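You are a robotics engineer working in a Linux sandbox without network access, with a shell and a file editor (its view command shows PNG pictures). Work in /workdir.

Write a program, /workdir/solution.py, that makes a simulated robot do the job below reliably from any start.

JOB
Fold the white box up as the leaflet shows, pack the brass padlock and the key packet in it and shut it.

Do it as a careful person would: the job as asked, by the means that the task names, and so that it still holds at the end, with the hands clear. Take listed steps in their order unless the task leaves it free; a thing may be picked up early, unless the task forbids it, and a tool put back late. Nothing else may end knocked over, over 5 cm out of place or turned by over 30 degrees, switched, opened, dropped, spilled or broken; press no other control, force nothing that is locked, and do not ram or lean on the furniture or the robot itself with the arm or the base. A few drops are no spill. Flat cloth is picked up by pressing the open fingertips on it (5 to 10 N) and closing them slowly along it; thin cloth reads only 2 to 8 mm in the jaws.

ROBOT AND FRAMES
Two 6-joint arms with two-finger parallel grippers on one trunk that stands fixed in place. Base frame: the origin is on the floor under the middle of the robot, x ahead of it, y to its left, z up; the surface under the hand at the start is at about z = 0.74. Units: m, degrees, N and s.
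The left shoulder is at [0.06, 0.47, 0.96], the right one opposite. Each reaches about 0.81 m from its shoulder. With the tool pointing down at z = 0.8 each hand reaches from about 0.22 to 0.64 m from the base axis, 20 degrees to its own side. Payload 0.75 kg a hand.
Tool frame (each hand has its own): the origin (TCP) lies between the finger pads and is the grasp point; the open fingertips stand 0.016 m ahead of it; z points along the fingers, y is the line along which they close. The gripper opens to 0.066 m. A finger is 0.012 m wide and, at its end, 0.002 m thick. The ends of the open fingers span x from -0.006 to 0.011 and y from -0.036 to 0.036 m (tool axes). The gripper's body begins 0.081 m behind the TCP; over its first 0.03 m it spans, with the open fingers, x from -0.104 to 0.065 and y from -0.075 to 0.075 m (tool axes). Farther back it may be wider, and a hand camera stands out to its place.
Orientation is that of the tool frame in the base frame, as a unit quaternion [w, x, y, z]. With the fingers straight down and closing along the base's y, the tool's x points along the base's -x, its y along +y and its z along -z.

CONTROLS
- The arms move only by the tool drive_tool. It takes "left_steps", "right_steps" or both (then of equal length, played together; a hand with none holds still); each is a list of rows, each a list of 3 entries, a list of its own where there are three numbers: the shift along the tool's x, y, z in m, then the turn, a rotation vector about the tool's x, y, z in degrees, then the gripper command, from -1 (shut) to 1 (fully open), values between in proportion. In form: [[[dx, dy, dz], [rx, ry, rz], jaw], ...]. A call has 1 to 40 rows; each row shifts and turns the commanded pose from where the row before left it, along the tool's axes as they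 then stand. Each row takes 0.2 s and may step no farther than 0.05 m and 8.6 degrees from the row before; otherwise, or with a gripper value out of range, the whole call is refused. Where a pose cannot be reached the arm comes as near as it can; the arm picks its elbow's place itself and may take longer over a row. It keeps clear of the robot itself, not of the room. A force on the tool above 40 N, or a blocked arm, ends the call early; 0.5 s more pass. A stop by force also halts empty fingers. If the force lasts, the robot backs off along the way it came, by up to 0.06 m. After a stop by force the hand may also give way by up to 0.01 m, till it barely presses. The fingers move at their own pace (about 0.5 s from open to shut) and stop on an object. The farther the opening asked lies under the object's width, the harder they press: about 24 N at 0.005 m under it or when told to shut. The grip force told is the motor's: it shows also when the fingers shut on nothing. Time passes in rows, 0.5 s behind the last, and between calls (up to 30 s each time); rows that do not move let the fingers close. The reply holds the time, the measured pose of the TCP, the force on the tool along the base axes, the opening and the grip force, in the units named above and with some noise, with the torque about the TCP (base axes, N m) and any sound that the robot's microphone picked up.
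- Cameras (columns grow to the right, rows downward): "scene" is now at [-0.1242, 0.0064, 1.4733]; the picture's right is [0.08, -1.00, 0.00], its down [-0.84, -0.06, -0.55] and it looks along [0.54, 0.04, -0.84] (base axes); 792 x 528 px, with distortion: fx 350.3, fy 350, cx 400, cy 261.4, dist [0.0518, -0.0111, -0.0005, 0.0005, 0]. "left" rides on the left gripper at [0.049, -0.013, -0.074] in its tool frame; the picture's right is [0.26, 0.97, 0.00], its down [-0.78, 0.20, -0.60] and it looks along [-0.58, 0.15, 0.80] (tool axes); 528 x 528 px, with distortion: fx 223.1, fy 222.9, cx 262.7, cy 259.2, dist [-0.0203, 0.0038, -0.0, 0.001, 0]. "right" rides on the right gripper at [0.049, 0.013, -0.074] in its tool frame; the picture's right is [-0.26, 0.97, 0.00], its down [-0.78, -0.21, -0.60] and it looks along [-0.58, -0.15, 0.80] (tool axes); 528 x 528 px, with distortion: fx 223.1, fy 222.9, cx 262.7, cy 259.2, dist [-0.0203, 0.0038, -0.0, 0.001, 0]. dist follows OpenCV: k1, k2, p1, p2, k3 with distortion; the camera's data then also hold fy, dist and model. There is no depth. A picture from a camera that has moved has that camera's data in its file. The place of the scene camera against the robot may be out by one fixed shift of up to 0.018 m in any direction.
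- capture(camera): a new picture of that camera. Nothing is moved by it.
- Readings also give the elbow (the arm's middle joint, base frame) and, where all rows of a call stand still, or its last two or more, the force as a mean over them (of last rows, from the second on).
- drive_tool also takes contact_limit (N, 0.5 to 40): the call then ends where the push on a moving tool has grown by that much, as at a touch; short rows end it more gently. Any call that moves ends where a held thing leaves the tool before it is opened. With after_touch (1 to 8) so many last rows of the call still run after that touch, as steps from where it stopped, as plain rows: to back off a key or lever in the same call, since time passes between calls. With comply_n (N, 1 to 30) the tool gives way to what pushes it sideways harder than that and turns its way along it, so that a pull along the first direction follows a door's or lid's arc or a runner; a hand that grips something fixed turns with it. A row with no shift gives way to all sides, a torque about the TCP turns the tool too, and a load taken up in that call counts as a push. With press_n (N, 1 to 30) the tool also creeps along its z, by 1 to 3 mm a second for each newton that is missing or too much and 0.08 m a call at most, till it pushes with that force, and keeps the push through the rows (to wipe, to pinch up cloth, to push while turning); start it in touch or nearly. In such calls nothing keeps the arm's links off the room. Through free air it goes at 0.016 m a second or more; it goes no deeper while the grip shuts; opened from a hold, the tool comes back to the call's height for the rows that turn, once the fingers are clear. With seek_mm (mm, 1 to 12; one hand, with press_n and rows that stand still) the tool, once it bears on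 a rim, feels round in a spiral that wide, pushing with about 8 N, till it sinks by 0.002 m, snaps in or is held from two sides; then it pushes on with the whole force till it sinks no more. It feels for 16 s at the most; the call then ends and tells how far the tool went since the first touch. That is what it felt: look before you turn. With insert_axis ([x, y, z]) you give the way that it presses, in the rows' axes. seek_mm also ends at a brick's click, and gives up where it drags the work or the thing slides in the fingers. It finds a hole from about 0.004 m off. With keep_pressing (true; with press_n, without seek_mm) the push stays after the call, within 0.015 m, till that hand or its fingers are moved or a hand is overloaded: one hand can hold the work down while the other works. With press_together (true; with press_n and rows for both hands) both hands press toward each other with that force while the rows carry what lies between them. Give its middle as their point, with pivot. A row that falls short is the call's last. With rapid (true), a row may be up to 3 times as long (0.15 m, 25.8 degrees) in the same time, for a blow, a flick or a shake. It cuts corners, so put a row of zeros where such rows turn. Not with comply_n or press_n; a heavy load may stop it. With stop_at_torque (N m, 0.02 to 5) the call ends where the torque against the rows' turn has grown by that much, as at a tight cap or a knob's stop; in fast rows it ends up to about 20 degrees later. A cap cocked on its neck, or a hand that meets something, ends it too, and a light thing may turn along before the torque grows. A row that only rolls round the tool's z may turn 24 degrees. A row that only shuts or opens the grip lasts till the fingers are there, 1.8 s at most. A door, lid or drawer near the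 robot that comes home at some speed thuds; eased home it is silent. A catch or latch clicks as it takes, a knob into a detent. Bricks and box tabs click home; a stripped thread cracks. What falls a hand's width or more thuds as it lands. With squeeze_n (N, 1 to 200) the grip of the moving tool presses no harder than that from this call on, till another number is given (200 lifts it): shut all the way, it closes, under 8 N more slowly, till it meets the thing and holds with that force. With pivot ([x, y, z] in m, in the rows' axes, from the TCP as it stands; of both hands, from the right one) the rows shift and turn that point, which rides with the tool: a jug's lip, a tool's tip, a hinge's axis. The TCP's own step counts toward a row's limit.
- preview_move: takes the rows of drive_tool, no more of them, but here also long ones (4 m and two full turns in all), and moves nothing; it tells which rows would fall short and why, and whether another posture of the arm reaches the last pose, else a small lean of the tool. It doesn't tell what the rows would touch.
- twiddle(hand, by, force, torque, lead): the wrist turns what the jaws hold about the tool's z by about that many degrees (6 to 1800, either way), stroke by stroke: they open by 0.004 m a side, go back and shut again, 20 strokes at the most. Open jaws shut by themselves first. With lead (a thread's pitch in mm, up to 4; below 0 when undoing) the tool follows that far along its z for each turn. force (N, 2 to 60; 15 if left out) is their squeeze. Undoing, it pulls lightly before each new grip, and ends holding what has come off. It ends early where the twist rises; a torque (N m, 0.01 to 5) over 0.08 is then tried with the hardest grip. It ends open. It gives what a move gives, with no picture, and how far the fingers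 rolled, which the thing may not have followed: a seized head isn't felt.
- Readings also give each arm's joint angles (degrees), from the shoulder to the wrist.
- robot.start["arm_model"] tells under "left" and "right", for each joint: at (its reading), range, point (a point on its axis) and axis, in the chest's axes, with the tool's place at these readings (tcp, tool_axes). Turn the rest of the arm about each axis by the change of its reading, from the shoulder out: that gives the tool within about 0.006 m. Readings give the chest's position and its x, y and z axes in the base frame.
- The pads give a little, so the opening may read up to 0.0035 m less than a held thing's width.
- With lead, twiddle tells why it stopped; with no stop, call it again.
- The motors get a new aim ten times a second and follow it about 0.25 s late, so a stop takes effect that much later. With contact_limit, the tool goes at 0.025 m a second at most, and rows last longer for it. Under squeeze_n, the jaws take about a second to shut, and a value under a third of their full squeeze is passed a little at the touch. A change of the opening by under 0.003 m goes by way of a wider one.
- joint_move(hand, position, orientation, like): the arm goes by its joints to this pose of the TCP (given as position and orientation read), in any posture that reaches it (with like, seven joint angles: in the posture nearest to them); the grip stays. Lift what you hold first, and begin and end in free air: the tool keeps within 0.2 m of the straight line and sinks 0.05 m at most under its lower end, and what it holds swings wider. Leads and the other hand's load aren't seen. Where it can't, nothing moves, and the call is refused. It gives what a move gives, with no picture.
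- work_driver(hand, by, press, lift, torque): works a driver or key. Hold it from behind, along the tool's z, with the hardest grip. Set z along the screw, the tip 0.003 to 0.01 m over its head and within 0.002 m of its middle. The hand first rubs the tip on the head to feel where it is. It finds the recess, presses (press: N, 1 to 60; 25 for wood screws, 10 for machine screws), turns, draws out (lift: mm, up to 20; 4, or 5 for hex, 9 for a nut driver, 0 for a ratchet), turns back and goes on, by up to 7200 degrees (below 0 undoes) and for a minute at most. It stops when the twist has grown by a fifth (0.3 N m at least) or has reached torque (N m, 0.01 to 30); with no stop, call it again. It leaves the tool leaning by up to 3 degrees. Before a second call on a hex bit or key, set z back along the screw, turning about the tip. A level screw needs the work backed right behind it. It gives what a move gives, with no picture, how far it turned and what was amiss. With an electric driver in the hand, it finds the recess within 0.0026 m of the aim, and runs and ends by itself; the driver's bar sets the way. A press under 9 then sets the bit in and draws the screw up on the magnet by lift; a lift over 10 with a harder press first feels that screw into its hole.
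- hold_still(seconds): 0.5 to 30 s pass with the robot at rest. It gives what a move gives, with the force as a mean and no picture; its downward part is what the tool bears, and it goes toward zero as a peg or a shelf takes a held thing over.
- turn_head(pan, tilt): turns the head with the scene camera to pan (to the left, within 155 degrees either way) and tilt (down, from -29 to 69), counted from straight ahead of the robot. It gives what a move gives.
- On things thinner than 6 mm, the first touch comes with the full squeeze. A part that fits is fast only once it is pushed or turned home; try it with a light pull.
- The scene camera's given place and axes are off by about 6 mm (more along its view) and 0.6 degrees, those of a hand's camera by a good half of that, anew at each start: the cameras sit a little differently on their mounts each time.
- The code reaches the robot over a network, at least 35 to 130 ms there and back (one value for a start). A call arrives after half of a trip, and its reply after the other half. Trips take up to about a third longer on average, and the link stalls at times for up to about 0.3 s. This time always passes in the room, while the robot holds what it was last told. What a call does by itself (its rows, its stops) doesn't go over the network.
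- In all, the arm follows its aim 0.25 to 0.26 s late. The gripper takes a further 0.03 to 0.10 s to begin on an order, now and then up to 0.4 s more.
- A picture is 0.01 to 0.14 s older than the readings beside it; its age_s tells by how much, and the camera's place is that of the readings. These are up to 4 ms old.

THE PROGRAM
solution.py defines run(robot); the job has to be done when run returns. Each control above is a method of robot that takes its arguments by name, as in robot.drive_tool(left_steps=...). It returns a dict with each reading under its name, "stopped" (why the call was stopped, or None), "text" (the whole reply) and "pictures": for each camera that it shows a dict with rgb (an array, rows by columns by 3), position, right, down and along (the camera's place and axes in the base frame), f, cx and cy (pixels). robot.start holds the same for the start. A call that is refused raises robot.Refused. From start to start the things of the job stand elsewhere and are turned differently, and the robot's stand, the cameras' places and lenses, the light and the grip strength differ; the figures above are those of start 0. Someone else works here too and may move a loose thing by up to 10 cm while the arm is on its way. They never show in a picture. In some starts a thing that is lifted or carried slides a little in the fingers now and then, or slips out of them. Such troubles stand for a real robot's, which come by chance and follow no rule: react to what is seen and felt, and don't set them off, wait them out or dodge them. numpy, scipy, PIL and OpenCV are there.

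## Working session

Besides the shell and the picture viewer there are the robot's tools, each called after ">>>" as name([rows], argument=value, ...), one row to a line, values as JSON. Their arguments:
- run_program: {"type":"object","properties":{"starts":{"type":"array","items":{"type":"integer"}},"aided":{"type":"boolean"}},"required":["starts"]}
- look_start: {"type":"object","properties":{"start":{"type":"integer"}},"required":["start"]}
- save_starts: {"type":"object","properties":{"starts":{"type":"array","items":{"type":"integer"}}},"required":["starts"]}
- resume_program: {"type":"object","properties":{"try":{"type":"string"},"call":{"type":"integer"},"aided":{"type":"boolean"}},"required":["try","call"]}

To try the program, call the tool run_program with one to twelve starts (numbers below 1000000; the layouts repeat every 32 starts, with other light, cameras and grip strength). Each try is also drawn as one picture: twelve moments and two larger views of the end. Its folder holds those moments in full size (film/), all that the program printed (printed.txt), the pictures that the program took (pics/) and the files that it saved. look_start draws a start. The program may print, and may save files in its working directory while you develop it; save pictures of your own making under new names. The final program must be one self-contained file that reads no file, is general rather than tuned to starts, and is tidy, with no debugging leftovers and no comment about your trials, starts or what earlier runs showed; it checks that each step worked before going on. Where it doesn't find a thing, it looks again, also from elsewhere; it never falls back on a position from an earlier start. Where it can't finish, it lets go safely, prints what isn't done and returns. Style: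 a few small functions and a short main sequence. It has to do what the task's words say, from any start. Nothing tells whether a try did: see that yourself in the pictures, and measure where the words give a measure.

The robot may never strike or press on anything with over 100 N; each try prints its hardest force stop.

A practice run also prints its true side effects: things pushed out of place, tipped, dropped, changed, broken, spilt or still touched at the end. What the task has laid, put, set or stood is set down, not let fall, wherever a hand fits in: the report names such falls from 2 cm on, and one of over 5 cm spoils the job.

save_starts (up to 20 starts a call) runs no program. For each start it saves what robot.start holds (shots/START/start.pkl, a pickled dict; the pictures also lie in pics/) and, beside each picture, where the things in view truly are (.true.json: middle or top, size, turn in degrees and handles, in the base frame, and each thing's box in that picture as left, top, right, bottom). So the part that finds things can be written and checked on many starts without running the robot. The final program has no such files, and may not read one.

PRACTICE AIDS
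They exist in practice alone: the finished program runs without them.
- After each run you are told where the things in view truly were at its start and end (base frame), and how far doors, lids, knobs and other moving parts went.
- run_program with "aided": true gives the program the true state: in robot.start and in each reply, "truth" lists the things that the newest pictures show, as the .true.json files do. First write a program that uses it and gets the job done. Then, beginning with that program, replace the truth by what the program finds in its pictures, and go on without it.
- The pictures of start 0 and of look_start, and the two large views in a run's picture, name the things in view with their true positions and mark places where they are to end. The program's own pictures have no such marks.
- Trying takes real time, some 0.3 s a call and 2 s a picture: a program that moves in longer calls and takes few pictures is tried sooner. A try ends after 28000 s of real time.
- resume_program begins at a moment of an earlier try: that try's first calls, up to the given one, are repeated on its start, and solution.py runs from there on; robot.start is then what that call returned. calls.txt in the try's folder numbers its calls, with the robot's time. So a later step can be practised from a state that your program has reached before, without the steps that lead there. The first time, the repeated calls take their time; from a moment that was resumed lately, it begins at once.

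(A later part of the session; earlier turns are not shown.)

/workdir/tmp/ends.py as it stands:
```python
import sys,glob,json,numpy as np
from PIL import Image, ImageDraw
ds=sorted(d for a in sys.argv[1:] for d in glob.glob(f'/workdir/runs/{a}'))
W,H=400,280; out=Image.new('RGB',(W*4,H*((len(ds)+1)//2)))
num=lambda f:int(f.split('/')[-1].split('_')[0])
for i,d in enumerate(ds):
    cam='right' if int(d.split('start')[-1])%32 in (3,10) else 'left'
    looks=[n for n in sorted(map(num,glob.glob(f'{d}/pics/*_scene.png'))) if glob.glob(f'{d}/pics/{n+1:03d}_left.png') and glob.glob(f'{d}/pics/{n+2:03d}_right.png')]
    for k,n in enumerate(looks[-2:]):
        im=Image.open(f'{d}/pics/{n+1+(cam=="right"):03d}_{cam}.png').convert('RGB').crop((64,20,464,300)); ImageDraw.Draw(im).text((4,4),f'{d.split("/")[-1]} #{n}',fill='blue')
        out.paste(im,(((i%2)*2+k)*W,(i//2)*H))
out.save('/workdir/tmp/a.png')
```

View /workdir/tmp/a.png

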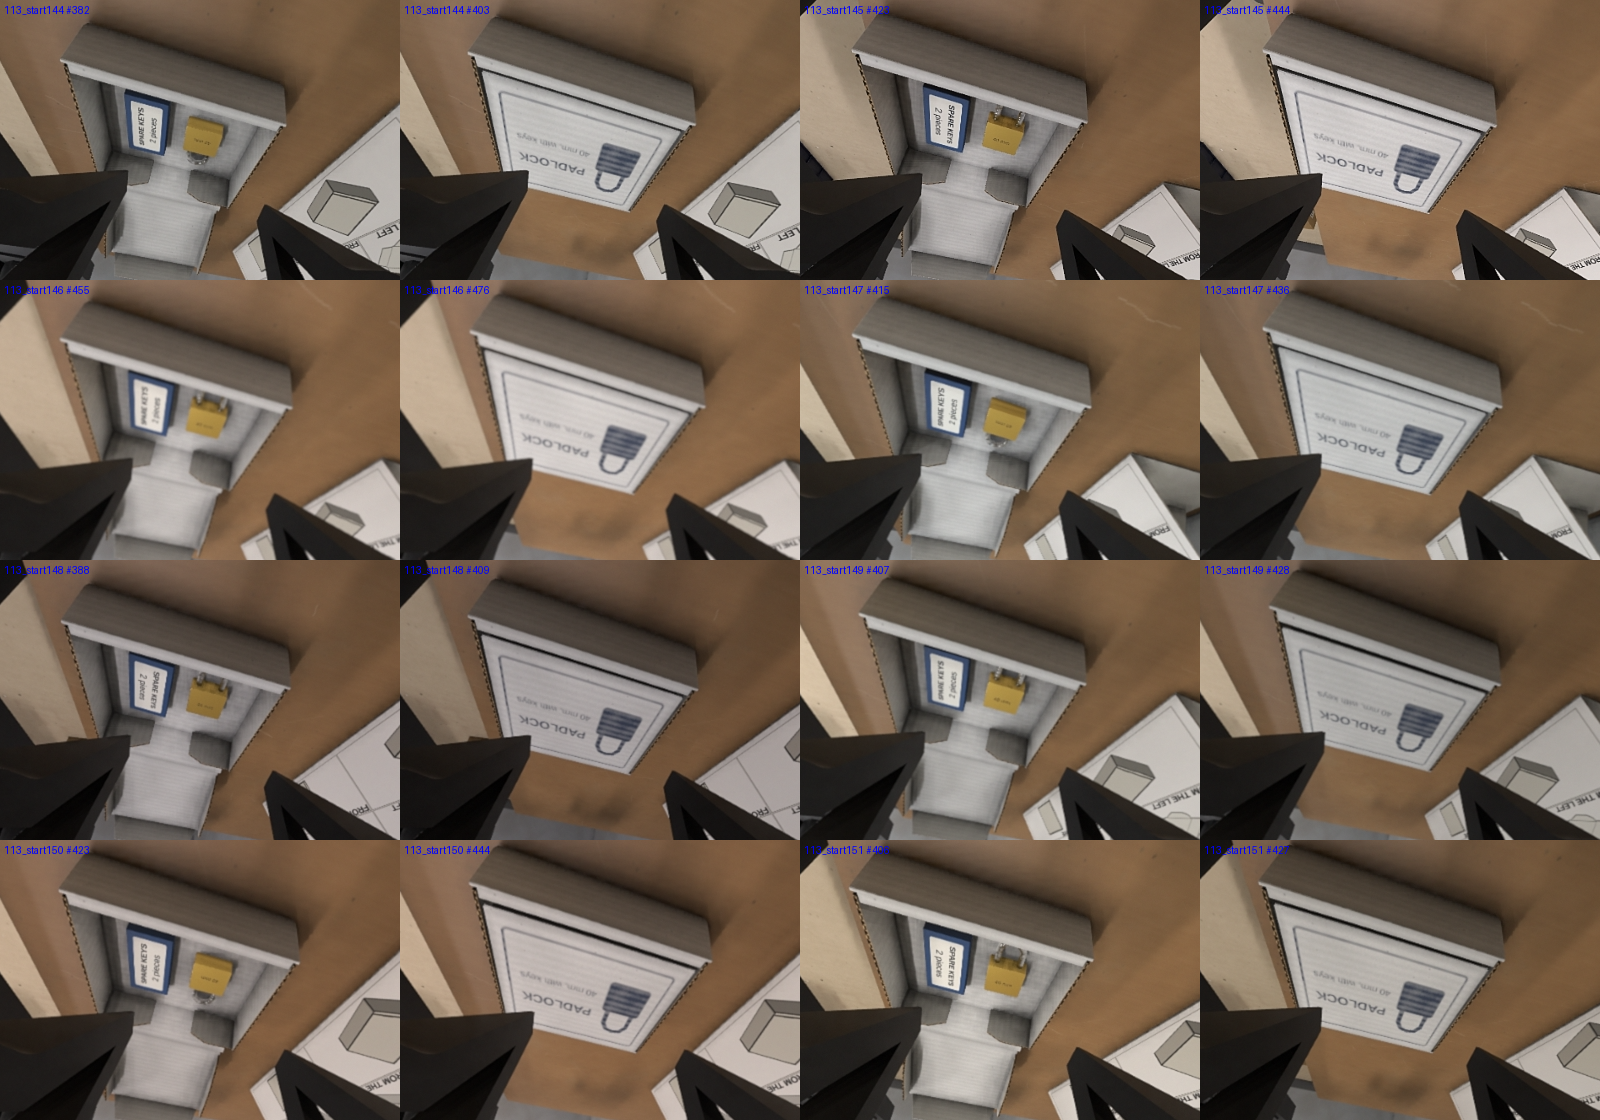

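```bash
cd /workdir && cmp solution.py keep/final113.py && echo same && wc solution.py && ls runs | tail -4
```

```text
same
 1597 10839 80930 solution.py
113_start148
113_start149
113_start150
113_start151
```

>>> run_program(starts=[152,153,154,155,156,157,158,159])

```text
start 152: the program ran to its end; ended at 837 s after 433 calls; force stops 1, the hardest at 40 N; side effects: none; picture: runs/114_start152/film.png
truly, at the start (base frame, m): white box middle [0.402, -0.167, 0.741], turned -166.0 degrees; brass padlock middle [0.406, 0.044, 0.748], turned -169.0 degrees; white box inside top [0.402, -0.168, 0.743], turned -166.0 degrees; key packet middle [0.564, 0.034, 0.748], turned 105.0 degrees; white box right side middle [0.292, -0.193, 0.741], turned to -0.0 degrees (shut 90.0, open 0.0); white box back wall middle [0.425, -0.262, 0.741], turned to -0.0 degrees (shut 90.0, open 0.0); white box right back ear middle [0.315, -0.288, 0.741], turned to 0.0 degrees (shut 90.0, open 0.0); white box front wall middle [0.379, -0.071, 0.741], turned to -0.0 degrees (shut 90.0, open 0.0); white box right front ear middle [0.269, -0.098, 0.741], turned to -0.0 degrees (shut 90.0, open 0.0); white box left side middle [0.512, -0.14, 0.741], turned to -0.0 degrees (shut 90.0, open 0.0); white box wall top middle [0.372, -0.042, 0.741], turned to -0.0 degrees (shut 90.0, open 0.0); white box lid middle [0.447, -0.353, 0.741], turned to 0.0 degrees (shut 90.0, open 0.0); white box left back ear middle [0.535, -0.235, 0.741], turned to 0.0 degrees (shut 90.0, open 0.0); white box inner wall middle [0.365, -0.013, 0.741], turned to -0.0 degrees (shut 90.0, open 0.0); white box right lid wing middle [0.348, -0.38, 0.741], turned to 0.0 degrees (shut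 90.0, open 0.0); white box left front ear middle [0.489, -0.045, 0.741], turned to -0.0 degrees (shut 90.0, open 0.0)
truly, at the end (base frame, m): lever key middle [0.366, 0.477, 0.781], turned -90.0 degrees; deadbolt middle [0.364, 0.643, 0.749], turned -86.0 degrees; lock cover middle [0.463, 0.613, 0.747], turned -93.0 degrees; keyhole curtain middle [0.426, 0.722, 0.749], turned -65.0 degrees; yellow screwdriver middle [0.563, 0.648, 0.755], turned -88.0 degrees; white box wall top middle [0.386, 0.095, 0.794], turned to 92.2 degrees (shut 90.0, open 0.0); white box front wall middle [0.386, 0.098, 0.768], turned to 89.5 degrees (shut 90.0, open 0.0)
truly, parts that move: white box right side turns from 90 (shut) to 0 (open) degrees: -0 at the start, -0 to 154.7 on the way, 90 at the end; white box back wall turns from 90 (shut) to 0 (open) degrees: -0 at the start, -0.3 to 90.6 on the way, 87.7 at the end; white box right back ear turns from 90 (shut) to 0 (open) degrees: 0 at the start, -53.5 to 160.5 on the way, 89.5 at the end; white box front wall turns from 90 (shut) to 0 (open) degrees: -0 at the start, -0.1 to 90.5 on the way, 89.5 at the end; white box right front ear turns from 90 (shut) to 0 (open) degrees: -0 at the start, -58.3 to 159.8 on the way, 89.6 at the end; white box left side turns from 90 (shut) to 0 (open) degrees: -0 at the start, -0 to 150.6 on the way, 90.3 at the end; white box wall top turns from 90 (shut) to 0 (open) degrees: -0 at the start, -0 to 93.9 on the way, 92.2 at the end; white box lid turns from 90 (shut) to 0 (open) degrees: 0 at the start, -0.5 to 93.2 on the way, 93.2 at the end

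start 153: the program ran to its end; ended at 789 s after 435 calls; force stops 0; side effects: none; picture: runs/114_start153/film.png
truly, at the start (base frame, m): white box middle [0.483, -0.154, 0.741], turned 171.0 degrees; brass padlock middle [0.364, 0.106, 0.748], turned -178.0 degrees; white box inside top [0.483, -0.155, 0.743], turned 171.0 degrees; key packet middle [0.477, 0.213, 0.748], turned 158.0 degrees; white box right back ear middle [0.357, -0.233, 0.741], turned to 0.0 degrees (shut 90.0, open 0.0); white box right side middle [0.371, -0.137, 0.741], turned to -0.0 degrees (shut 90.0, open 0.0); white box back wall middle [0.468, -0.251, 0.741], turned to -0.0 degrees (shut 90.0, open 0.0); white box inner wall middle [0.507, 0.002, 0.741], turned to -0.0 degrees (shut 90.0, open 0.0); white box right front ear middle [0.386, -0.04, 0.741], turned to -0.0 degrees (shut 90.0, open 0.0); white box right lid wing middle [0.353, -0.331, 0.741], turned to 0.0 degrees (shut 90.0, open 0.0); white box wall top middle [0.503, -0.027, 0.741], turned to -0.0 degrees (shut 90.0, open 0.0); white box lid middle [0.454, -0.343, 0.741], turned to -0.0 degrees (shut 90.0, open 0.0); white box front wall middle [0.498, -0.057, 0.741], turned to -0.0 degrees (shut 90.0, open 0.0); white box left back ear middle [0.58, -0.267, 0.741], turned to 0.0 degrees (shut 90.0, open 0.0); white box left side middle [0.595, -0.171, 0.741], turned to -0.0 degrees (shut 90.0, open 0.0); white box left lid wing middle [0.555, -0.361, 0.741], turned to 0.0 degrees (shut 90.0, open 0.0)
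truly, at the end (base frame, m): lever key middle [0.415, 0.527, 0.781], turned -90.0 degrees; deadbolt middle [0.414, 0.693, 0.749], turned -86.0 degrees; lock cover middle [0.513, 0.663, 0.747], turned -93.0 degrees; keyhole curtain middle [0.476, 0.772, 0.749], turned -65.0 degrees; white box wall top middle [0.409, 0.103, 0.794], turned to 93.4 degrees (shut 90.0, open 0.0); white box front wall middle [0.409, 0.106, 0.768], turned to 89.5 degrees (shut 90.0, open 0.0)
truly, parts that move: white box right back ear turns from 90 (shut) to 0 (open) degrees: 0 at the start, -61.8 to 159.7 on the way, 89.5 at the end; white box right side turns from 90 (shut) to 0 (open) degrees: -0 at the start, -0 to 157.1 on the way, 89.9 at the end; white box back wall turns from 90 (shut) to 0 (open) degrees: -0 at the start, -0.3 to 90.5 on the way, 87.8 at the end; white box inner wall turns from 90 (shut) to 0 (open) degrees: -0 at the start, -0.1 to 110.2 on the way, 85.8 at the end; white box right front ear turns from 90 (shut) to 0 (open) degrees: -0 at the start, -66.1 to 159 on the way, 89.6 at the end; white box right lid wing turns from 90 (shut) to 0 (open) degrees: 0 at the start, 0 to 160.8 on the way, 94 at the end; white box wall top turns from 90 (shut) to 0 (open) degrees: -0 at the start, -0 to 93.9 on the way, 93.4 at the end; white box lid turns from 90 (shut) to 0 (open) degrees: -0 at the start, -0.5 to 94.2 on the way, 94.2 at the end

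start 154: the program ran to its end; ended at 752 s after 400 calls; force stops 0; side effects: none; picture: runs/114_start154/film.png
truly, at the start (base frame, m): white box middle [0.427, -0.089, 0.741], turned 155.0 degrees; brass padlock middle [0.387, 0.133, 0.748], turned 107.0 degrees; white box inside top [0.427, -0.09, 0.743], turned 155.0 degrees; key packet middle [0.561, 0.283, 0.748], turned -144.0 degrees; white box right back ear middle [0.283, -0.129, 0.741], turned to 0.0 degrees (shut 90.0, open 0.0); white box right side middle [0.325, -0.041, 0.741], turned to -0.0 degrees (shut 90.0, open 0.0); white box back wall middle [0.385, -0.178, 0.741], turned to -0.0 degrees (shut 90.0, open 0.0); white box right lid wing middle [0.252, -0.221, 0.741], turned to 0.0 degrees (shut 90.0, open 0.0); white box right front ear middle [0.367, 0.048, 0.741], turned to -0.0 degrees (shut 90.0, open 0.0); white box lid middle [0.346, -0.262, 0.741], turned to -0.0 degrees (shut 90.0, open 0.0); white box front wall middle [0.469, 0.0, 0.741], turned to -0.0 degrees (shut 90.0, open 0.0); white box wall top middle [0.482, 0.027, 0.741], turned to -0.0 degrees (shut 90.0, open 0.0); white box left back ear middle [0.488, -0.225, 0.741], turned to 0.0 degrees (shut 90.0, open 0.0); white box left side middle [0.53, -0.137, 0.741], turned to -0.0 degrees (shut 90.0, open 0.0); white box inner wall middle [0.495, 0.054, 0.741], turned to -0.0 degrees (shut 90.0, open 0.0); white box left lid wing middle [0.436, -0.308, 0.741], turned to 0.0 degrees (shut 90.0, open 0.0)
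truly, at the end (base frame, m): lever key middle [0.416, 0.577, 0.781], turned -90.0 degrees; deadbolt middle [0.414, 0.743, 0.749], turned -86.0 degrees; lock cover middle [0.513, 0.713, 0.747], turned -93.0 degrees; white box wall top middle [0.406, 0.11, 0.794], turned to 93.4 degrees (shut 90.0, open 0.0); white box front wall middle [0.406, 0.113, 0.768], turned to 89.5 degrees (shut 90.0, open 0.0); white box inner wall middle [0.406, 0.106, 0.768], turned to 85.9 degrees (shut 90.0, open 0.0)
truly, parts that move: white box right back ear turns from 90 (shut) to 0 (open) degrees: 0 at the start, -61.6 to 163.1 on the way, 89.5 at the end; white box right side turns from 90 (shut) to 0 (open) degrees: -0 at the start, -0 to 155.7 on the way, 90.3 at the end; white box back wall turns from 90 (shut) to 0 (open) degrees: -0 at the start, -0.9 to 90.5 on the way, 87.7 at the end; white box right lid wing turns from 90 (shut) to 0 (open) degrees: 0 at the start, 0 to 161.6 on the way, 93.2 at the end; white box right front ear turns from 90 (shut) to 0 (open) degrees: -0 at the start, -56.7 to 157.6 on the way, 89.6 at the end; white box lid turns from 90 (shut) to 0 (open) degrees: -0 at the start, -0.6 to 93.1 on the way, 93.1 at the end; white box front wall turns from 90 (shut) to 0 (open) degrees: -0 at the start, -0.1 to 90.5 on the way, 89.5 at the end; white box wall top turns from 90 (shut) to 0 (open) degrees: -0 at the start, -0 to 94.4 on the way, 93.4 at the end

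start 155: the program ran to its end; ended at 770 s after 400 calls; force stops 1, the hardest at 53 N; side effects: none; picture: runs/114_start155/film.png
truly, at the start (base frame, m): white box middle [0.407, -0.037, 0.741], turned -168.0 degrees; brass padlock middle [0.44, 0.209, 0.748], turned -31.0 degrees; white box inside top [0.407, -0.039, 0.743], turned -168.0 degrees; key packet middle [0.602, 0.157, 0.748], turned -13.0 degrees; white box inner wall middle [0.374, 0.117, 0.741], turned to -0.0 degrees (shut 90.0, open 0.0); white box wall top middle [0.38, 0.088, 0.741], turned to -0.0 degrees (shut 90.0, open 0.0); white box front wall middle [0.386, 0.059, 0.741], turned to -0.0 degrees (shut 90.0, open 0.0); white box left front ear middle [0.497, 0.082, 0.741], turned to -0.0 degrees (shut 90.0, open 0.0); white box right side middle [0.296, -0.061, 0.741], turned to -0.0 degrees (shut 90.0, open 0.0); white box right front ear middle [0.276, 0.034, 0.741], turned to -0.0 degrees (shut 90.0, open 0.0); white box right back ear middle [0.317, -0.156, 0.741], turned to 0.0 degrees (shut 90.0, open 0.0); white box back wall middle [0.427, -0.134, 0.741], turned to -0.0 degrees (shut 90.0, open 0.0); lever key middle [0.365, 0.527, 0.781], turned -90.0 degrees; white box left side middle [0.517, -0.014, 0.741], turned to -0.0 degrees (shut 90.0, open 0.0); white box right lid wing middle [0.348, -0.249, 0.741], turned to 0.0 degrees (shut 90.0, open 0.0); white box lid middle [0.447, -0.225, 0.741], turned to 0.0 degrees (shut 90.0, open 0.0)
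truly, at the end (base frame, m): lever key middle [0.365, 0.527, 0.781], turned -90.0 degrees; cover screw middle [0.363, 0.557, 0.765], turned 90.0 degrees; lock cover middle [0.463, 0.663, 0.747], turned -93.0 degrees; deadbolt middle [0.364, 0.693, 0.749], turned -86.0 degrees; keyhole curtain middle [0.426, 0.772, 0.749], turned -65.0 degrees; yellow screwdriver middle [0.563, 0.698, 0.755], turned -88.0 degrees; white box wall top middle [0.389, 0.108, 0.794], turned to 93.0 degrees (shut 90.0, open 0.0); white box front wall middle [0.389, 0.111, 0.768], turned to 89.5 degrees (shut 90.0, open 0.0); white box inner wall middle [0.389, 0.104, 0.768], turned to 86.3 degrees (shut 90.0, open 0.0)
truly, parts that move: white box inner wall turns from 90 (shut) to 0 (open) degrees: -0 at the start, -0.3 to 109.7 on the way, 86.3 at the end; white box wall top turns from 90 (shut) to 0 (open) degrees: -0 at the start, -0.3 to 93.8 on the way, 93 at the end; white box front wall turns from 90 (shut) to 0 (open) degrees: -0 at the start, -0.1 to 91.1 on the way, 89.5 at the end; white box left front ear turns from 90 (shut) to 0 (open) degrees: -0 at the start, -50.8 to 162.4 on the way, 89.6 at the end; white box right side turns from 90 (shut) to 0 (open) degrees: -0 at the start, -0 to 152.5 on the way, 89.8 at the end; white box right front ear turns from 90 (shut) to 0 (open) degrees: -0 at the start, -50.9 to 159 on the way, 89.6 at the end; white box right back ear turns from 90 (shut) to 0 (open) degrees: 0 at the start, -46.9 to 159.8 on the way, 89.5 at the end; white box back wall turns from 90 (shut) to 0 (open) degrees: -0 at the start, -0.9 to 90.5 on the way, 87.7 at the end

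start 156: the program ran to its end; ended at 795 s after 416 calls; force stops 0; side effects: none; picture: runs/114_start156/film.png
truly, at the start (base frame, m): white box middle [0.458, -0.101, 0.741], turned 145.0 degrees; brass padlock middle [0.375, 0.15, 0.748], turned 142.0 degrees; white box inside top [0.457, -0.103, 0.743], turned 145.0 degrees; key packet middle [0.563, 0.188, 0.748], turned -142.0 degrees; white box back wall middle [0.401, -0.182, 0.741], turned to -0.0 degrees (shut 90.0, open 0.0); white box lid middle [0.348, -0.258, 0.741], turned to -0.0 degrees (shut 90.0, open 0.0); white box right back ear middle [0.309, -0.116, 0.741], turned to 0.0 degrees (shut 90.0, open 0.0); white box right lid wing middle [0.263, -0.202, 0.741], turned to 0.0 degrees (shut 90.0, open 0.0); white box left back ear middle [0.494, -0.246, 0.741], turned to 0.0 degrees (shut 90.0, open 0.0); white box left lid wing middle [0.43, -0.319, 0.741], turned to 0.0 degrees (shut 90.0, open 0.0); white box lid flap middle [0.297, -0.331, 0.741], turned to 0.0 degrees (shut 90.0, open 0.0); white box right side middle [0.365, -0.036, 0.741], turned to -0.0 degrees (shut 90.0, open 0.0); white box left side middle [0.55, -0.166, 0.741], turned to -0.0 degrees (shut 90.0, open 0.0); white box right front ear middle [0.421, 0.043, 0.741], turned to -0.0 degrees (shut 90.0, open 0.0); white box front wall middle [0.514, -0.021, 0.741], turned to -0.0 degrees (shut 90.0, open 0.0); white box wall top middle [0.531, 0.004, 0.741], turned to -0.0 degrees (shut 90.0, open 0.0)
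truly, at the end (base frame, m): lever key middle [0.416, 0.527, 0.781], turned -90.0 degrees; deadbolt middle [0.414, 0.693, 0.749], turned -86.0 degrees; lock cover middle [0.513, 0.663, 0.747], turned -93.0 degrees; keyhole curtain middle [0.476, 0.772, 0.749], turned -65.0 degrees; white box wall top middle [0.404, 0.101, 0.794], turned to 93.3 degrees (shut 90.0, open 0.0); white box front wall middle [0.404, 0.105, 0.768], turned to 89.5 degrees (shut 90.0, open 0.0)
truly, parts that move: white box back wall turns from 90 (shut) to 0 (open) degrees: -0 at the start, -1.4 to 90.5 on the way, 87.7 at the end; white box lid turns from 90 (shut) to 0 (open) degrees: -0 at the start, -0.6 to 93.2 on the way, 93.2 at the end; white box right back ear turns from 90 (shut) to 0 (open) degrees: 0 at the start, -70.3 to 163.4 on the way, 89.5 at the end; white box right lid wing turns from 90 (shut) to 0 (open) degrees: 0 at the start, 0 to 160.4 on the way, 93.4 at the end; white box left back ear turns from 90 (shut) to 0 (open) degrees: 0 at the start, -36.5 to 162 on the way, 89.5 at the end; white box left lid wing turns from 90 (shut) to 0 (open) degrees: 0 at the start, 0 to 164.2 on the way, 95.2 at the end; white box lid flap turns from 90 (shut) to 0 (open) degrees: 0 at the start, -0.1 to 114.9 on the way, 86.5 at the end; white box right side turns from 90 (shut) to 0 (open) degrees: -0 at the start, -0 to 158.4 on the way, 90.9 at the end

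start 157: the program ran to its end; ended at 775 s after 409 calls; force stops 0; side effects: none; picture: runs/114_start157/film.png
truly, at the start (base frame, m): white box middle [0.309, -0.032, 0.741], turned 171.0 degrees; brass padlock middle [0.276, 0.332, 0.748], turned -2.0 degrees; white box inside top [0.309, -0.034, 0.743], turned 171.0 degrees; key packet middle [0.492, 0.326, 0.748], turned -65.0 degrees; white box left side middle [0.421, -0.05, 0.741], turned to -0.0 degrees (shut 90.0, open 0.0); white box back wall middle [0.294, -0.13, 0.741], turned to -0.0 degrees (shut 90.0, open 0.0); white box left back ear middle [0.406, -0.146, 0.741], turned to 0.0 degrees (shut 90.0, open 0.0); white box front wall middle [0.324, 0.065, 0.741], turned to -0.0 degrees (shut 90.0, open 0.0); white box left front ear middle [0.436, 0.046, 0.741], turned to -0.0 degrees (shut 90.0, open 0.0); white box wall top middle [0.329, 0.094, 0.741], turned to -0.0 degrees (shut 90.0, open 0.0); white box right side middle [0.197, -0.015, 0.741], turned to -0.0 degrees (shut 90.0, open 0.0); white box lid middle [0.279, -0.221, 0.741], turned to -0.0 degrees (shut 90.0, open 0.0); white box inner wall middle [0.333, 0.123, 0.741], turned to -0.0 degrees (shut 90.0, open 0.0); white box left lid wing middle [0.38, -0.24, 0.741], turned to 0.0 degrees (shut 90.0, open 0.0); leaflet middle [0.608, -0.132, 0.873], turned -92.0 degrees; white box right front ear middle [0.212, 0.081, 0.741], turned to -0.0 degrees (shut 90.0, open 0.0)
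truly, at the end (base frame, m): lever key middle [0.266, 0.627, 0.781], turned -90.0 degrees; lock cover middle [0.363, 0.763, 0.747], turned -93.0 degrees; stock carton middle [0.65, 0.56, 0.785], turned -95.0 degrees; deadbolt middle [0.264, 0.793, 0.749], turned -86.0 degrees; white box wall top middle [0.359, 0.104, 0.795], turned to 85.3 degrees (shut 90.0, open 0.0); yellow screwdriver middle [0.463, 0.798, 0.755], turned -88.0 degrees; white box front wall middle [0.359, 0.107, 0.768], turned to 89.5 degrees (shut 90.0, open 0.0); white box inner wall middle [0.359, 0.1, 0.769], turned to 93.9 degrees (shut 90.0, open 0.0)
truly, parts that move: white box left side turns from 90 (shut) to 0 (open) degrees: -0 at the start, -0 to 154.6 on the way, 91 at the end; white box back wall turns from 90 (shut) to 0 (open) degrees: -0 at the start, -0.9 to 90.5 on the way, 87.7 at the end; white box left back ear turns from 90 (shut) to 0 (open) degrees: 0 at the start, -52.3 to 163.4 on the way, 89.5 at the end; white box front wall turns from 90 (shut) to 0 (open) degrees: -0 at the start, -0.1 to 90.5 on the way, 89.5 at the end; white box left front ear turns from 90 (shut) to 0 (open) degrees: -0 at the start, -58.2 to 161.6 on the way, 89.6 at the end; white box wall top turns from 90 (shut) to 0 (open) degrees: -0 at the start, -0 to 85.3 on the way, 85.3 at the end; white box right side turns from 90 (shut) to 0 (open) degrees: -0 at the start, -0 to 156.8 on the way, 90.1 at the end; white box lid turns from 90 (shut) to 0 (open) degrees: -0 at the start, -0.7 to 93.8 on the way, 93.8 at the end

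start 158: the program ran to its end; ended at 741 s after 395 calls; force stops 0; side effects: none; picture: runs/114_start158/film.png
truly, at the start (base frame, m): white box middle [0.362, -0.201, 0.741], turned 152.0 degrees; brass padlock middle [0.32, 0.165, 0.748], turned 98.0 degrees; white box inside top [0.361, -0.202, 0.743], turned 152.0 degrees; key packet middle [0.404, 0.125, 0.748], turned 76.0 degrees; white box right front ear middle [0.308, -0.062, 0.741], turned to -0.0 degrees (shut 90.0, open 0.0); white box front wall middle [0.408, -0.114, 0.741], turned to -0.0 degrees (shut 90.0, open 0.0); white box back wall middle [0.315, -0.287, 0.741], turned to -0.0 degrees (shut 90.0, open 0.0); white box left side middle [0.462, -0.254, 0.741], turned to -0.0 degrees (shut 90.0, open 0.0); white box right side middle [0.262, -0.147, 0.741], turned to -0.0 degrees (shut 90.0, open 0.0); white box inner wall middle [0.436, -0.062, 0.741], turned to -0.0 degrees (shut 90.0, open 0.0); white box wall top middle [0.422, -0.088, 0.741], turned to -0.0 degrees (shut 90.0, open 0.0); white box left front ear middle [0.507, -0.168, 0.741], turned to -0.0 degrees (shut 90.0, open 0.0); white box left back ear middle [0.416, -0.34, 0.741], turned to 0.0 degrees (shut 90.0, open 0.0); white box right back ear middle [0.216, -0.234, 0.741], turned to 0.0 degrees (shut 90.0, open 0.0); white box lid middle [0.272, -0.37, 0.741], turned to -0.0 degrees (shut 90.0, open 0.0); white box left lid wing middle [0.36, -0.42, 0.741], turned to 0.0 degrees (shut 90.0, open 0.0)
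truly, at the end (base frame, m): lever key middle [0.316, 0.477, 0.781], turned -90.0 degrees; cover screw middle [0.313, 0.507, 0.765], turned 90.0 degrees; cover screw middle [0.313, 0.533, 0.765], turned 90.0 degrees; lock cover middle [0.413, 0.613, 0.747], turned -93.0 degrees; deadbolt middle [0.314, 0.643, 0.749], turned -86.0 degrees; keyhole curtain middle [0.376, 0.722, 0.749], turned -65.0 degrees; yellow screwdriver middle [0.513, 0.648, 0.755], turned -88.0 degrees; white box wall top middle [0.385, 0.101, 0.794], turned to 92.6 degrees (shut 90.0, open 0.0); white box front wall middle [0.385, 0.104, 0.768], turned to 89.5 degrees (shut 90.0, open 0.0); lock case middle [0.353, 0.848, 0.76], turned -90.0 degrees; leaflet middle [0.677, -0.293, 0.873], turned -92.0 degrees; white box inner wall middle [0.385, 0.097, 0.768], turned to 86.6 degrees (shut 90.0, open 0.0)
truly, parts that move: white box right front ear turns from 90 (shut) to 0 (open) degrees: -0 at the start, -63.8 to 158.8 on the way, 89.6 at the end; white box front wall turns from 90 (shut) to 0 (open) degrees: -0 at the start, -0.1 to 90.5 on the way, 89.5 at the end; white box back wall turns from 90 (shut) to 0 (open) degrees: -0 at the start, -0.9 to 90.5 on the way, 87.7 at the end; white box left side turns from 90 (shut) to 0 (open) degrees: -0 at the start, -0 to 158.6 on the way, 90.4 at the end; white box right side turns from 90 (shut) to 0 (open) degrees: -0 at the start, -0 to 156.4 on the way, 90.2 at the end; white box inner wall turns from 90 (shut) to 0 (open) degrees: -0 at the start, -0 to 111.7 on the way, 86.6 at the end; white box wall top turns from 90 (shut) to 0 (open) degrees: -0 at the start, -0 to 93.9 on the way, 92.6 at the end; white box left front ear turns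 from 90 (shut) to 0 (open) degrees: -0 at the start, -71.1 to 161.3 on the way, 89.6 at the end

start 159: the program ran to its end; ended at 776 s after 420 calls; force stops 1, the hardest at 40 N; side effects: none; picture: runs/114_start159/film.png
truly, at the start (base frame, m): white box middle [0.387, 0.004, 0.741], turned 163.0 degrees; brass padlock middle [0.308, 0.218, 0.748], turned -47.0 degrees; white box inside top [0.387, 0.002, 0.743], turned 163.0 degrees; key packet middle [0.538, 0.212, 0.748], turned -152.0 degrees; white box back wall middle [0.358, -0.09, 0.741], turned to -0.0 degrees (shut 90.0, open 0.0); white box lid middle [0.331, -0.179, 0.741], turned to 0.0 degrees (shut 90.0, open 0.0); white box right back ear middle [0.25, -0.056, 0.741], turned to 0.0 degrees (shut 90.0, open 0.0); white box right lid wing middle [0.232, -0.152, 0.741], turned to 0.0 degrees (shut 90.0, open 0.0); white box left back ear middle [0.466, -0.123, 0.741], turned to 0.0 degrees (shut 90.0, open 0.0); white box right side middle [0.279, 0.037, 0.741], turned to -0.0 degrees (shut 90.0, open 0.0); white box left lid wing middle [0.427, -0.212, 0.741], turned to 0.0 degrees (shut 90.0, open 0.0); white box left side middle [0.495, -0.03, 0.741], turned to -0.0 degrees (shut 90.0, open 0.0); white box lid flap middle [0.305, -0.264, 0.741], turned to 0.0 degrees (shut 90.0, open 0.0); white box front wall middle [0.416, 0.098, 0.741], turned to -0.0 degrees (shut 90.0, open 0.0); white box right front ear middle [0.308, 0.13, 0.741], turned to -0.0 degrees (shut 90.0, open 0.0); white box wall top middle [0.425, 0.126, 0.741], turned to -0.0 degrees (shut 90.0, open 0.0)
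truly, at the end (base frame, m): lever key middle [0.316, 0.527, 0.781], turned -90.0 degrees; lock cover middle [0.413, 0.663, 0.747], turned -93.0 degrees; deadbolt middle [0.314, 0.693, 0.749], turned -86.0 degrees; keyhole curtain middle [0.376, 0.772, 0.749], turned -65.0 degrees; yellow screwdriver middle [0.513, 0.698, 0.755], turned -88.0 degrees; white box wall top middle [0.379, 0.106, 0.794], turned to 92.1 degrees (shut 90.0, open 0.0); white box front wall middle [0.379, 0.109, 0.768], turned to 89.5 degrees (shut 90.0, open 0.0); white box inner wall middle [0.379, 0.102, 0.768], turned to 87.2 degrees (shut 90.0, open 0.0); white box lid flap middle [0.379, 0.098, 0.772], turned to 87.2 degrees (shut 90.0, open 0.0)
truly, parts that move: white box back wall turns from 90 (shut) to 0 (open) degrees: -0 at the start, -0.9 to 90.5 on the way, 87.6 at the end; white box lid turns from 90 (shut) to 0 (open) degrees: 0 at the start, -0.6 to 92.6 on the way, 92.6 at the end; white box right back ear turns from 90 (shut) to 0 (open) degrees: 0 at the start, -71.1 to 160.4 on the way, 89.5 at the end; white box right lid wing turns from 90 (shut) to 0 (open) degrees: 0 at the start, 0 to 162.1 on the way, 94.5 at the end; white box left back ear turns from 90 (shut) to 0 (open) degrees: 0 at the start, -39.8 to 160.4 on the way, 89.5 at the end; white box right side turns from 90 (shut) to 0 (open) degrees: -0 at the start, -0 to 158.7 on the way, 91 at the end; white box left lid wing turns from 90 (shut) to 0 (open) degrees: 0 at the start, 0 to 165.3 on the way, 96.4 at the end; white box left side turns from 90 (shut) to 0 (open) degrees: -0 at the start, -0 to 150.9 on the way, 90.8 at the end
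```

```bash
cd /workdir && for f in runs/114_*/printed.txt; do echo "$f: $(cat $f)"; done; python3 tmp/ends.py '114_*'
```

```text
runs/114_start152/printed.txt: 
runs/114_start153/printed.txt: 
runs/114_start154/printed.txt: 
runs/114_start155/printed.txt: 
runs/114_start156/printed.txt: 
runs/114_start157/printed.txt: 
runs/114_start158/printed.txt: 
runs/114_start159/printed.txt: 
```

View /workdir/tmp/a.png

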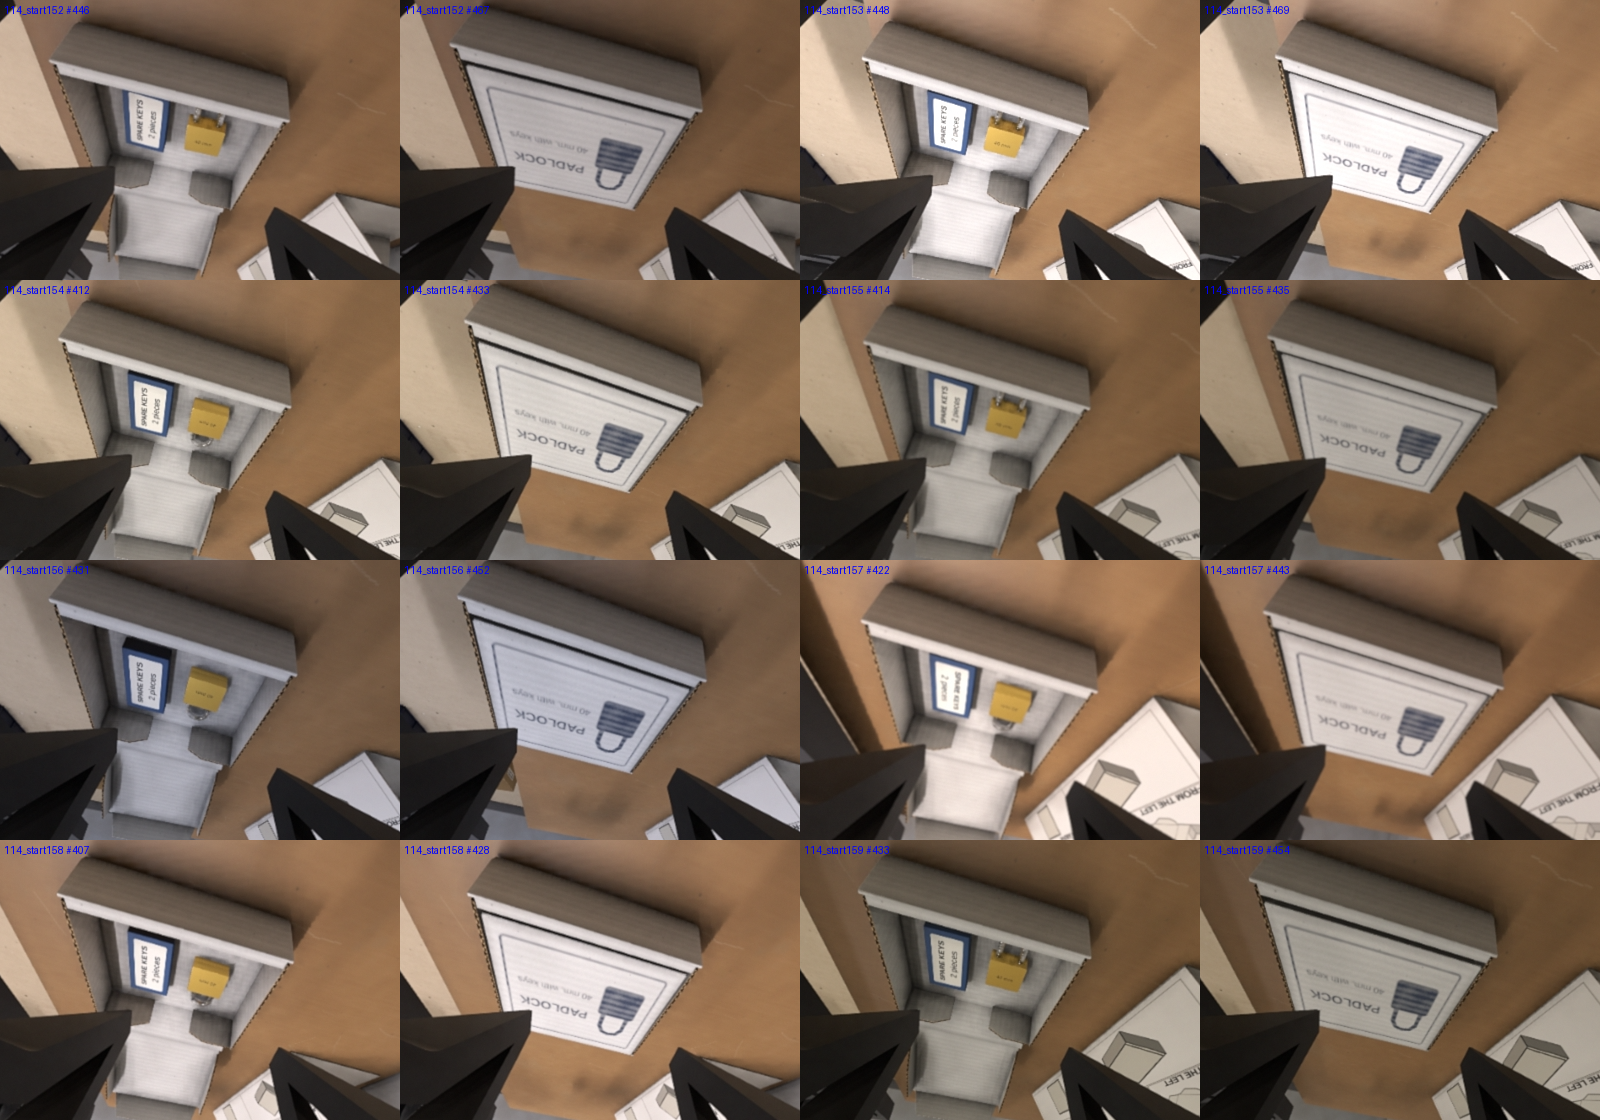

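```bash
cd /workdir && grep -n "^def " solution.py | tr '\n' ';' | cut -c1-6000; echo; awk '/^def seat_tabs/,/^def [a-rt-z]/' solution.py | head -120
```

```text
33:def unit(v):;37:def spin(vector):;42:def rot(axis, degrees):;46:def turn_between(A, B):;50:def frame(z, y):;57:def sind(a):;61:def cosd(a):;65:def heading(a):;69:def atand(y, x):;83:def links(name, q):;95:def fk(name, q):;99:def ik(name, p, R):;112:def jaw_command(gap):;116:def fingertip(R, gap, finger):;152:def balls(*poses):;156:def apart(one, other):;161:def strain(arm, poses, rims=None, others=None):;300:def drive(plans, **options):;328:def mirrored(half):;351:def draw_blank():;460:def grid(low, high, z=TABLE + CARD, cell=CELL):;465:def sample(image, pixels, outside=0.0):;469:def table_colour(seen):;562:def fit(scene, spread, reaches):;606:def block(place, yaw, xs, ys, zs):;610:def padlock(place, yaw):;614:def packet(place, yaw):;618:def card(bends):;622:def find_blank(view):;633:def agreement(box, views, unknown=()):;639:def settle(box, views, reaches, loose):;647:def follow(box, views, loose):;686:def easiest(arm, options, way=lambda option: option, rims=None, others=None, upright=0.3):;696:def turning_place(arm, pose):;705:def travel(*moves, clear=0.1):;722:def regain(arms):;739:def leaning(lean, toward, jaws):;744:def from_shoulder(arm, place, leans, turn=90):;751:def drag(arms, box, goal, force):;763:def wall_grip(box, side, along, flip, lean):;769:def gripped(pose):;773:def slide(arms, box, goal):;784:def aside(arm):;791:def pinning(arm, places, rims, way):;802:def hold_down(arm, pin, start):;809:def held_flat(arm, box, pin, start):;824:def braced(arm, poses, step=0.01, most=22):;878:def acrosses(places, out, leans=range(-40, 41, 10)):;882:def beside(at, pin):;887:def start_flap(arm, at, lengths, width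, first):;911:def fold_over(arm, at, lengths, width, angles, extra, seconds):;927:def crease(arm, box, bend, places, out, lengths, width, top, pins, extra=0, seconds=4):;941:def raise_side(arms, box, side):;949:def crease_wing(arm, box, side):;954:def ease_flap(arm, box):;958:def fold_ear(arm, box, side, end):;977:def sliding(arm, poses):;984:def rolling(at, bend):;999:def tucking(at):;1005:def retucking(at, z):;1011:def on_wall(box):;1018:def seat_tabs(arm, box):;1041:def roll_front(arm, box):;1063:def on_flap(at, crease, slope, along=23, off=1.5, push=(0, 0)):;1068:def taking(at, box):;1076:def leaving(at, crease, slope):;1080:def raising(at, box):;1087:def raise_lid(arm, box):;1098:def bending(at, box):;1105:def bend_flap(arm, box):;1114:def right_tray(arm, box):;1123:def lifting(at, start):;1130:def closing(at, box):;1142:def pushing(at):;1150:def shut_lid(arm, box):;1175:def press_lid(arm, box, deeper):;1186:def grasp(place, yaw, lean, tilt):;1192:def plan_carry(arm, place, yaw, goal, goal_yaws, rims):;1202:def rake(arm, place):;1212:def carry(arm, here, there, high):;1232:def survey(arm, box, room, count=10):;1254:def find_mount(arm, views):;1263:def locate(view, box, starts):;1272:def calibrate(arm, box, shots):;1289:def parked(arm):;1448:def fetch(bench, arm, thing, place, yaw, goal, goal_yaws, high):;1462:def put_aside(bench, thing, other):;1480:def make_room(bench):;1486:def station(bench, edge=0):;1494:def middle(bench):;1499:def fold(bench, hoped, least, where, move, arm, *args):;1511:def edge_of(box, side):;1515:def fold_tray(bench):;1529:def fold_front(bench, across):;1546:def fold_lid(bench):;1559:def pack(bench):;1571:def shut(bench):;1586:def run(robot):;

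def seat_tabs(arm, box):
    """The jaws, which squeeze the inner wall against the ears, slide it down while the other hand presses its top: the tabs go home.

    If they have not clicked by the end of the slide, it is made again."""
    tight, other = arm.pose.but(push=(0, 0, 0)), arm.other
    box = box.moved([*box.y[:2] * ((arm.measured().tip - box(0, -68)) @ box.y) / MM, 0])
    top = easiest(other, on_wall(box), lambda pose: [pose.but(push=-24 * Z)], others=[tight], upright=0.1)
    travel((other, top.shifted(Z * 0.015)))
    other.go(top, top.but(push=-3 * Z), step=0.006)
    free = tight.but(gap=0.024, bite=0)
    for shutting in (0, 7, 7):
        pushes = np.repeat([1, 8, 15, 20, 24], [shutting, 4, 4, 4, 4])
        with contextlib.suppress(Slipped):
            drive({arm: arm.line([tight.shifted(-Z * 0.003, push=-push * Z) for push in pushes]),
                   other: other.line([top.but(push=-max(push, 8) * Z) for push in pushes])})
        clicked = arm.clicks
        drive({arm: arm.line([tight] * 2 + [free] * 8), other: other.line([top.but(push=-22 * Z)] * 10)})
        if clicked:
            break
    drive({arm: arm.line([free.shifted(Z * 0.06 + X * 0.025)]), other: other.line([top.but(push=-5 * Z)])})
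    other.go(top, top.shifted(Z * 0.03 - X * 0.01))


def roll_front(arm, box):
```

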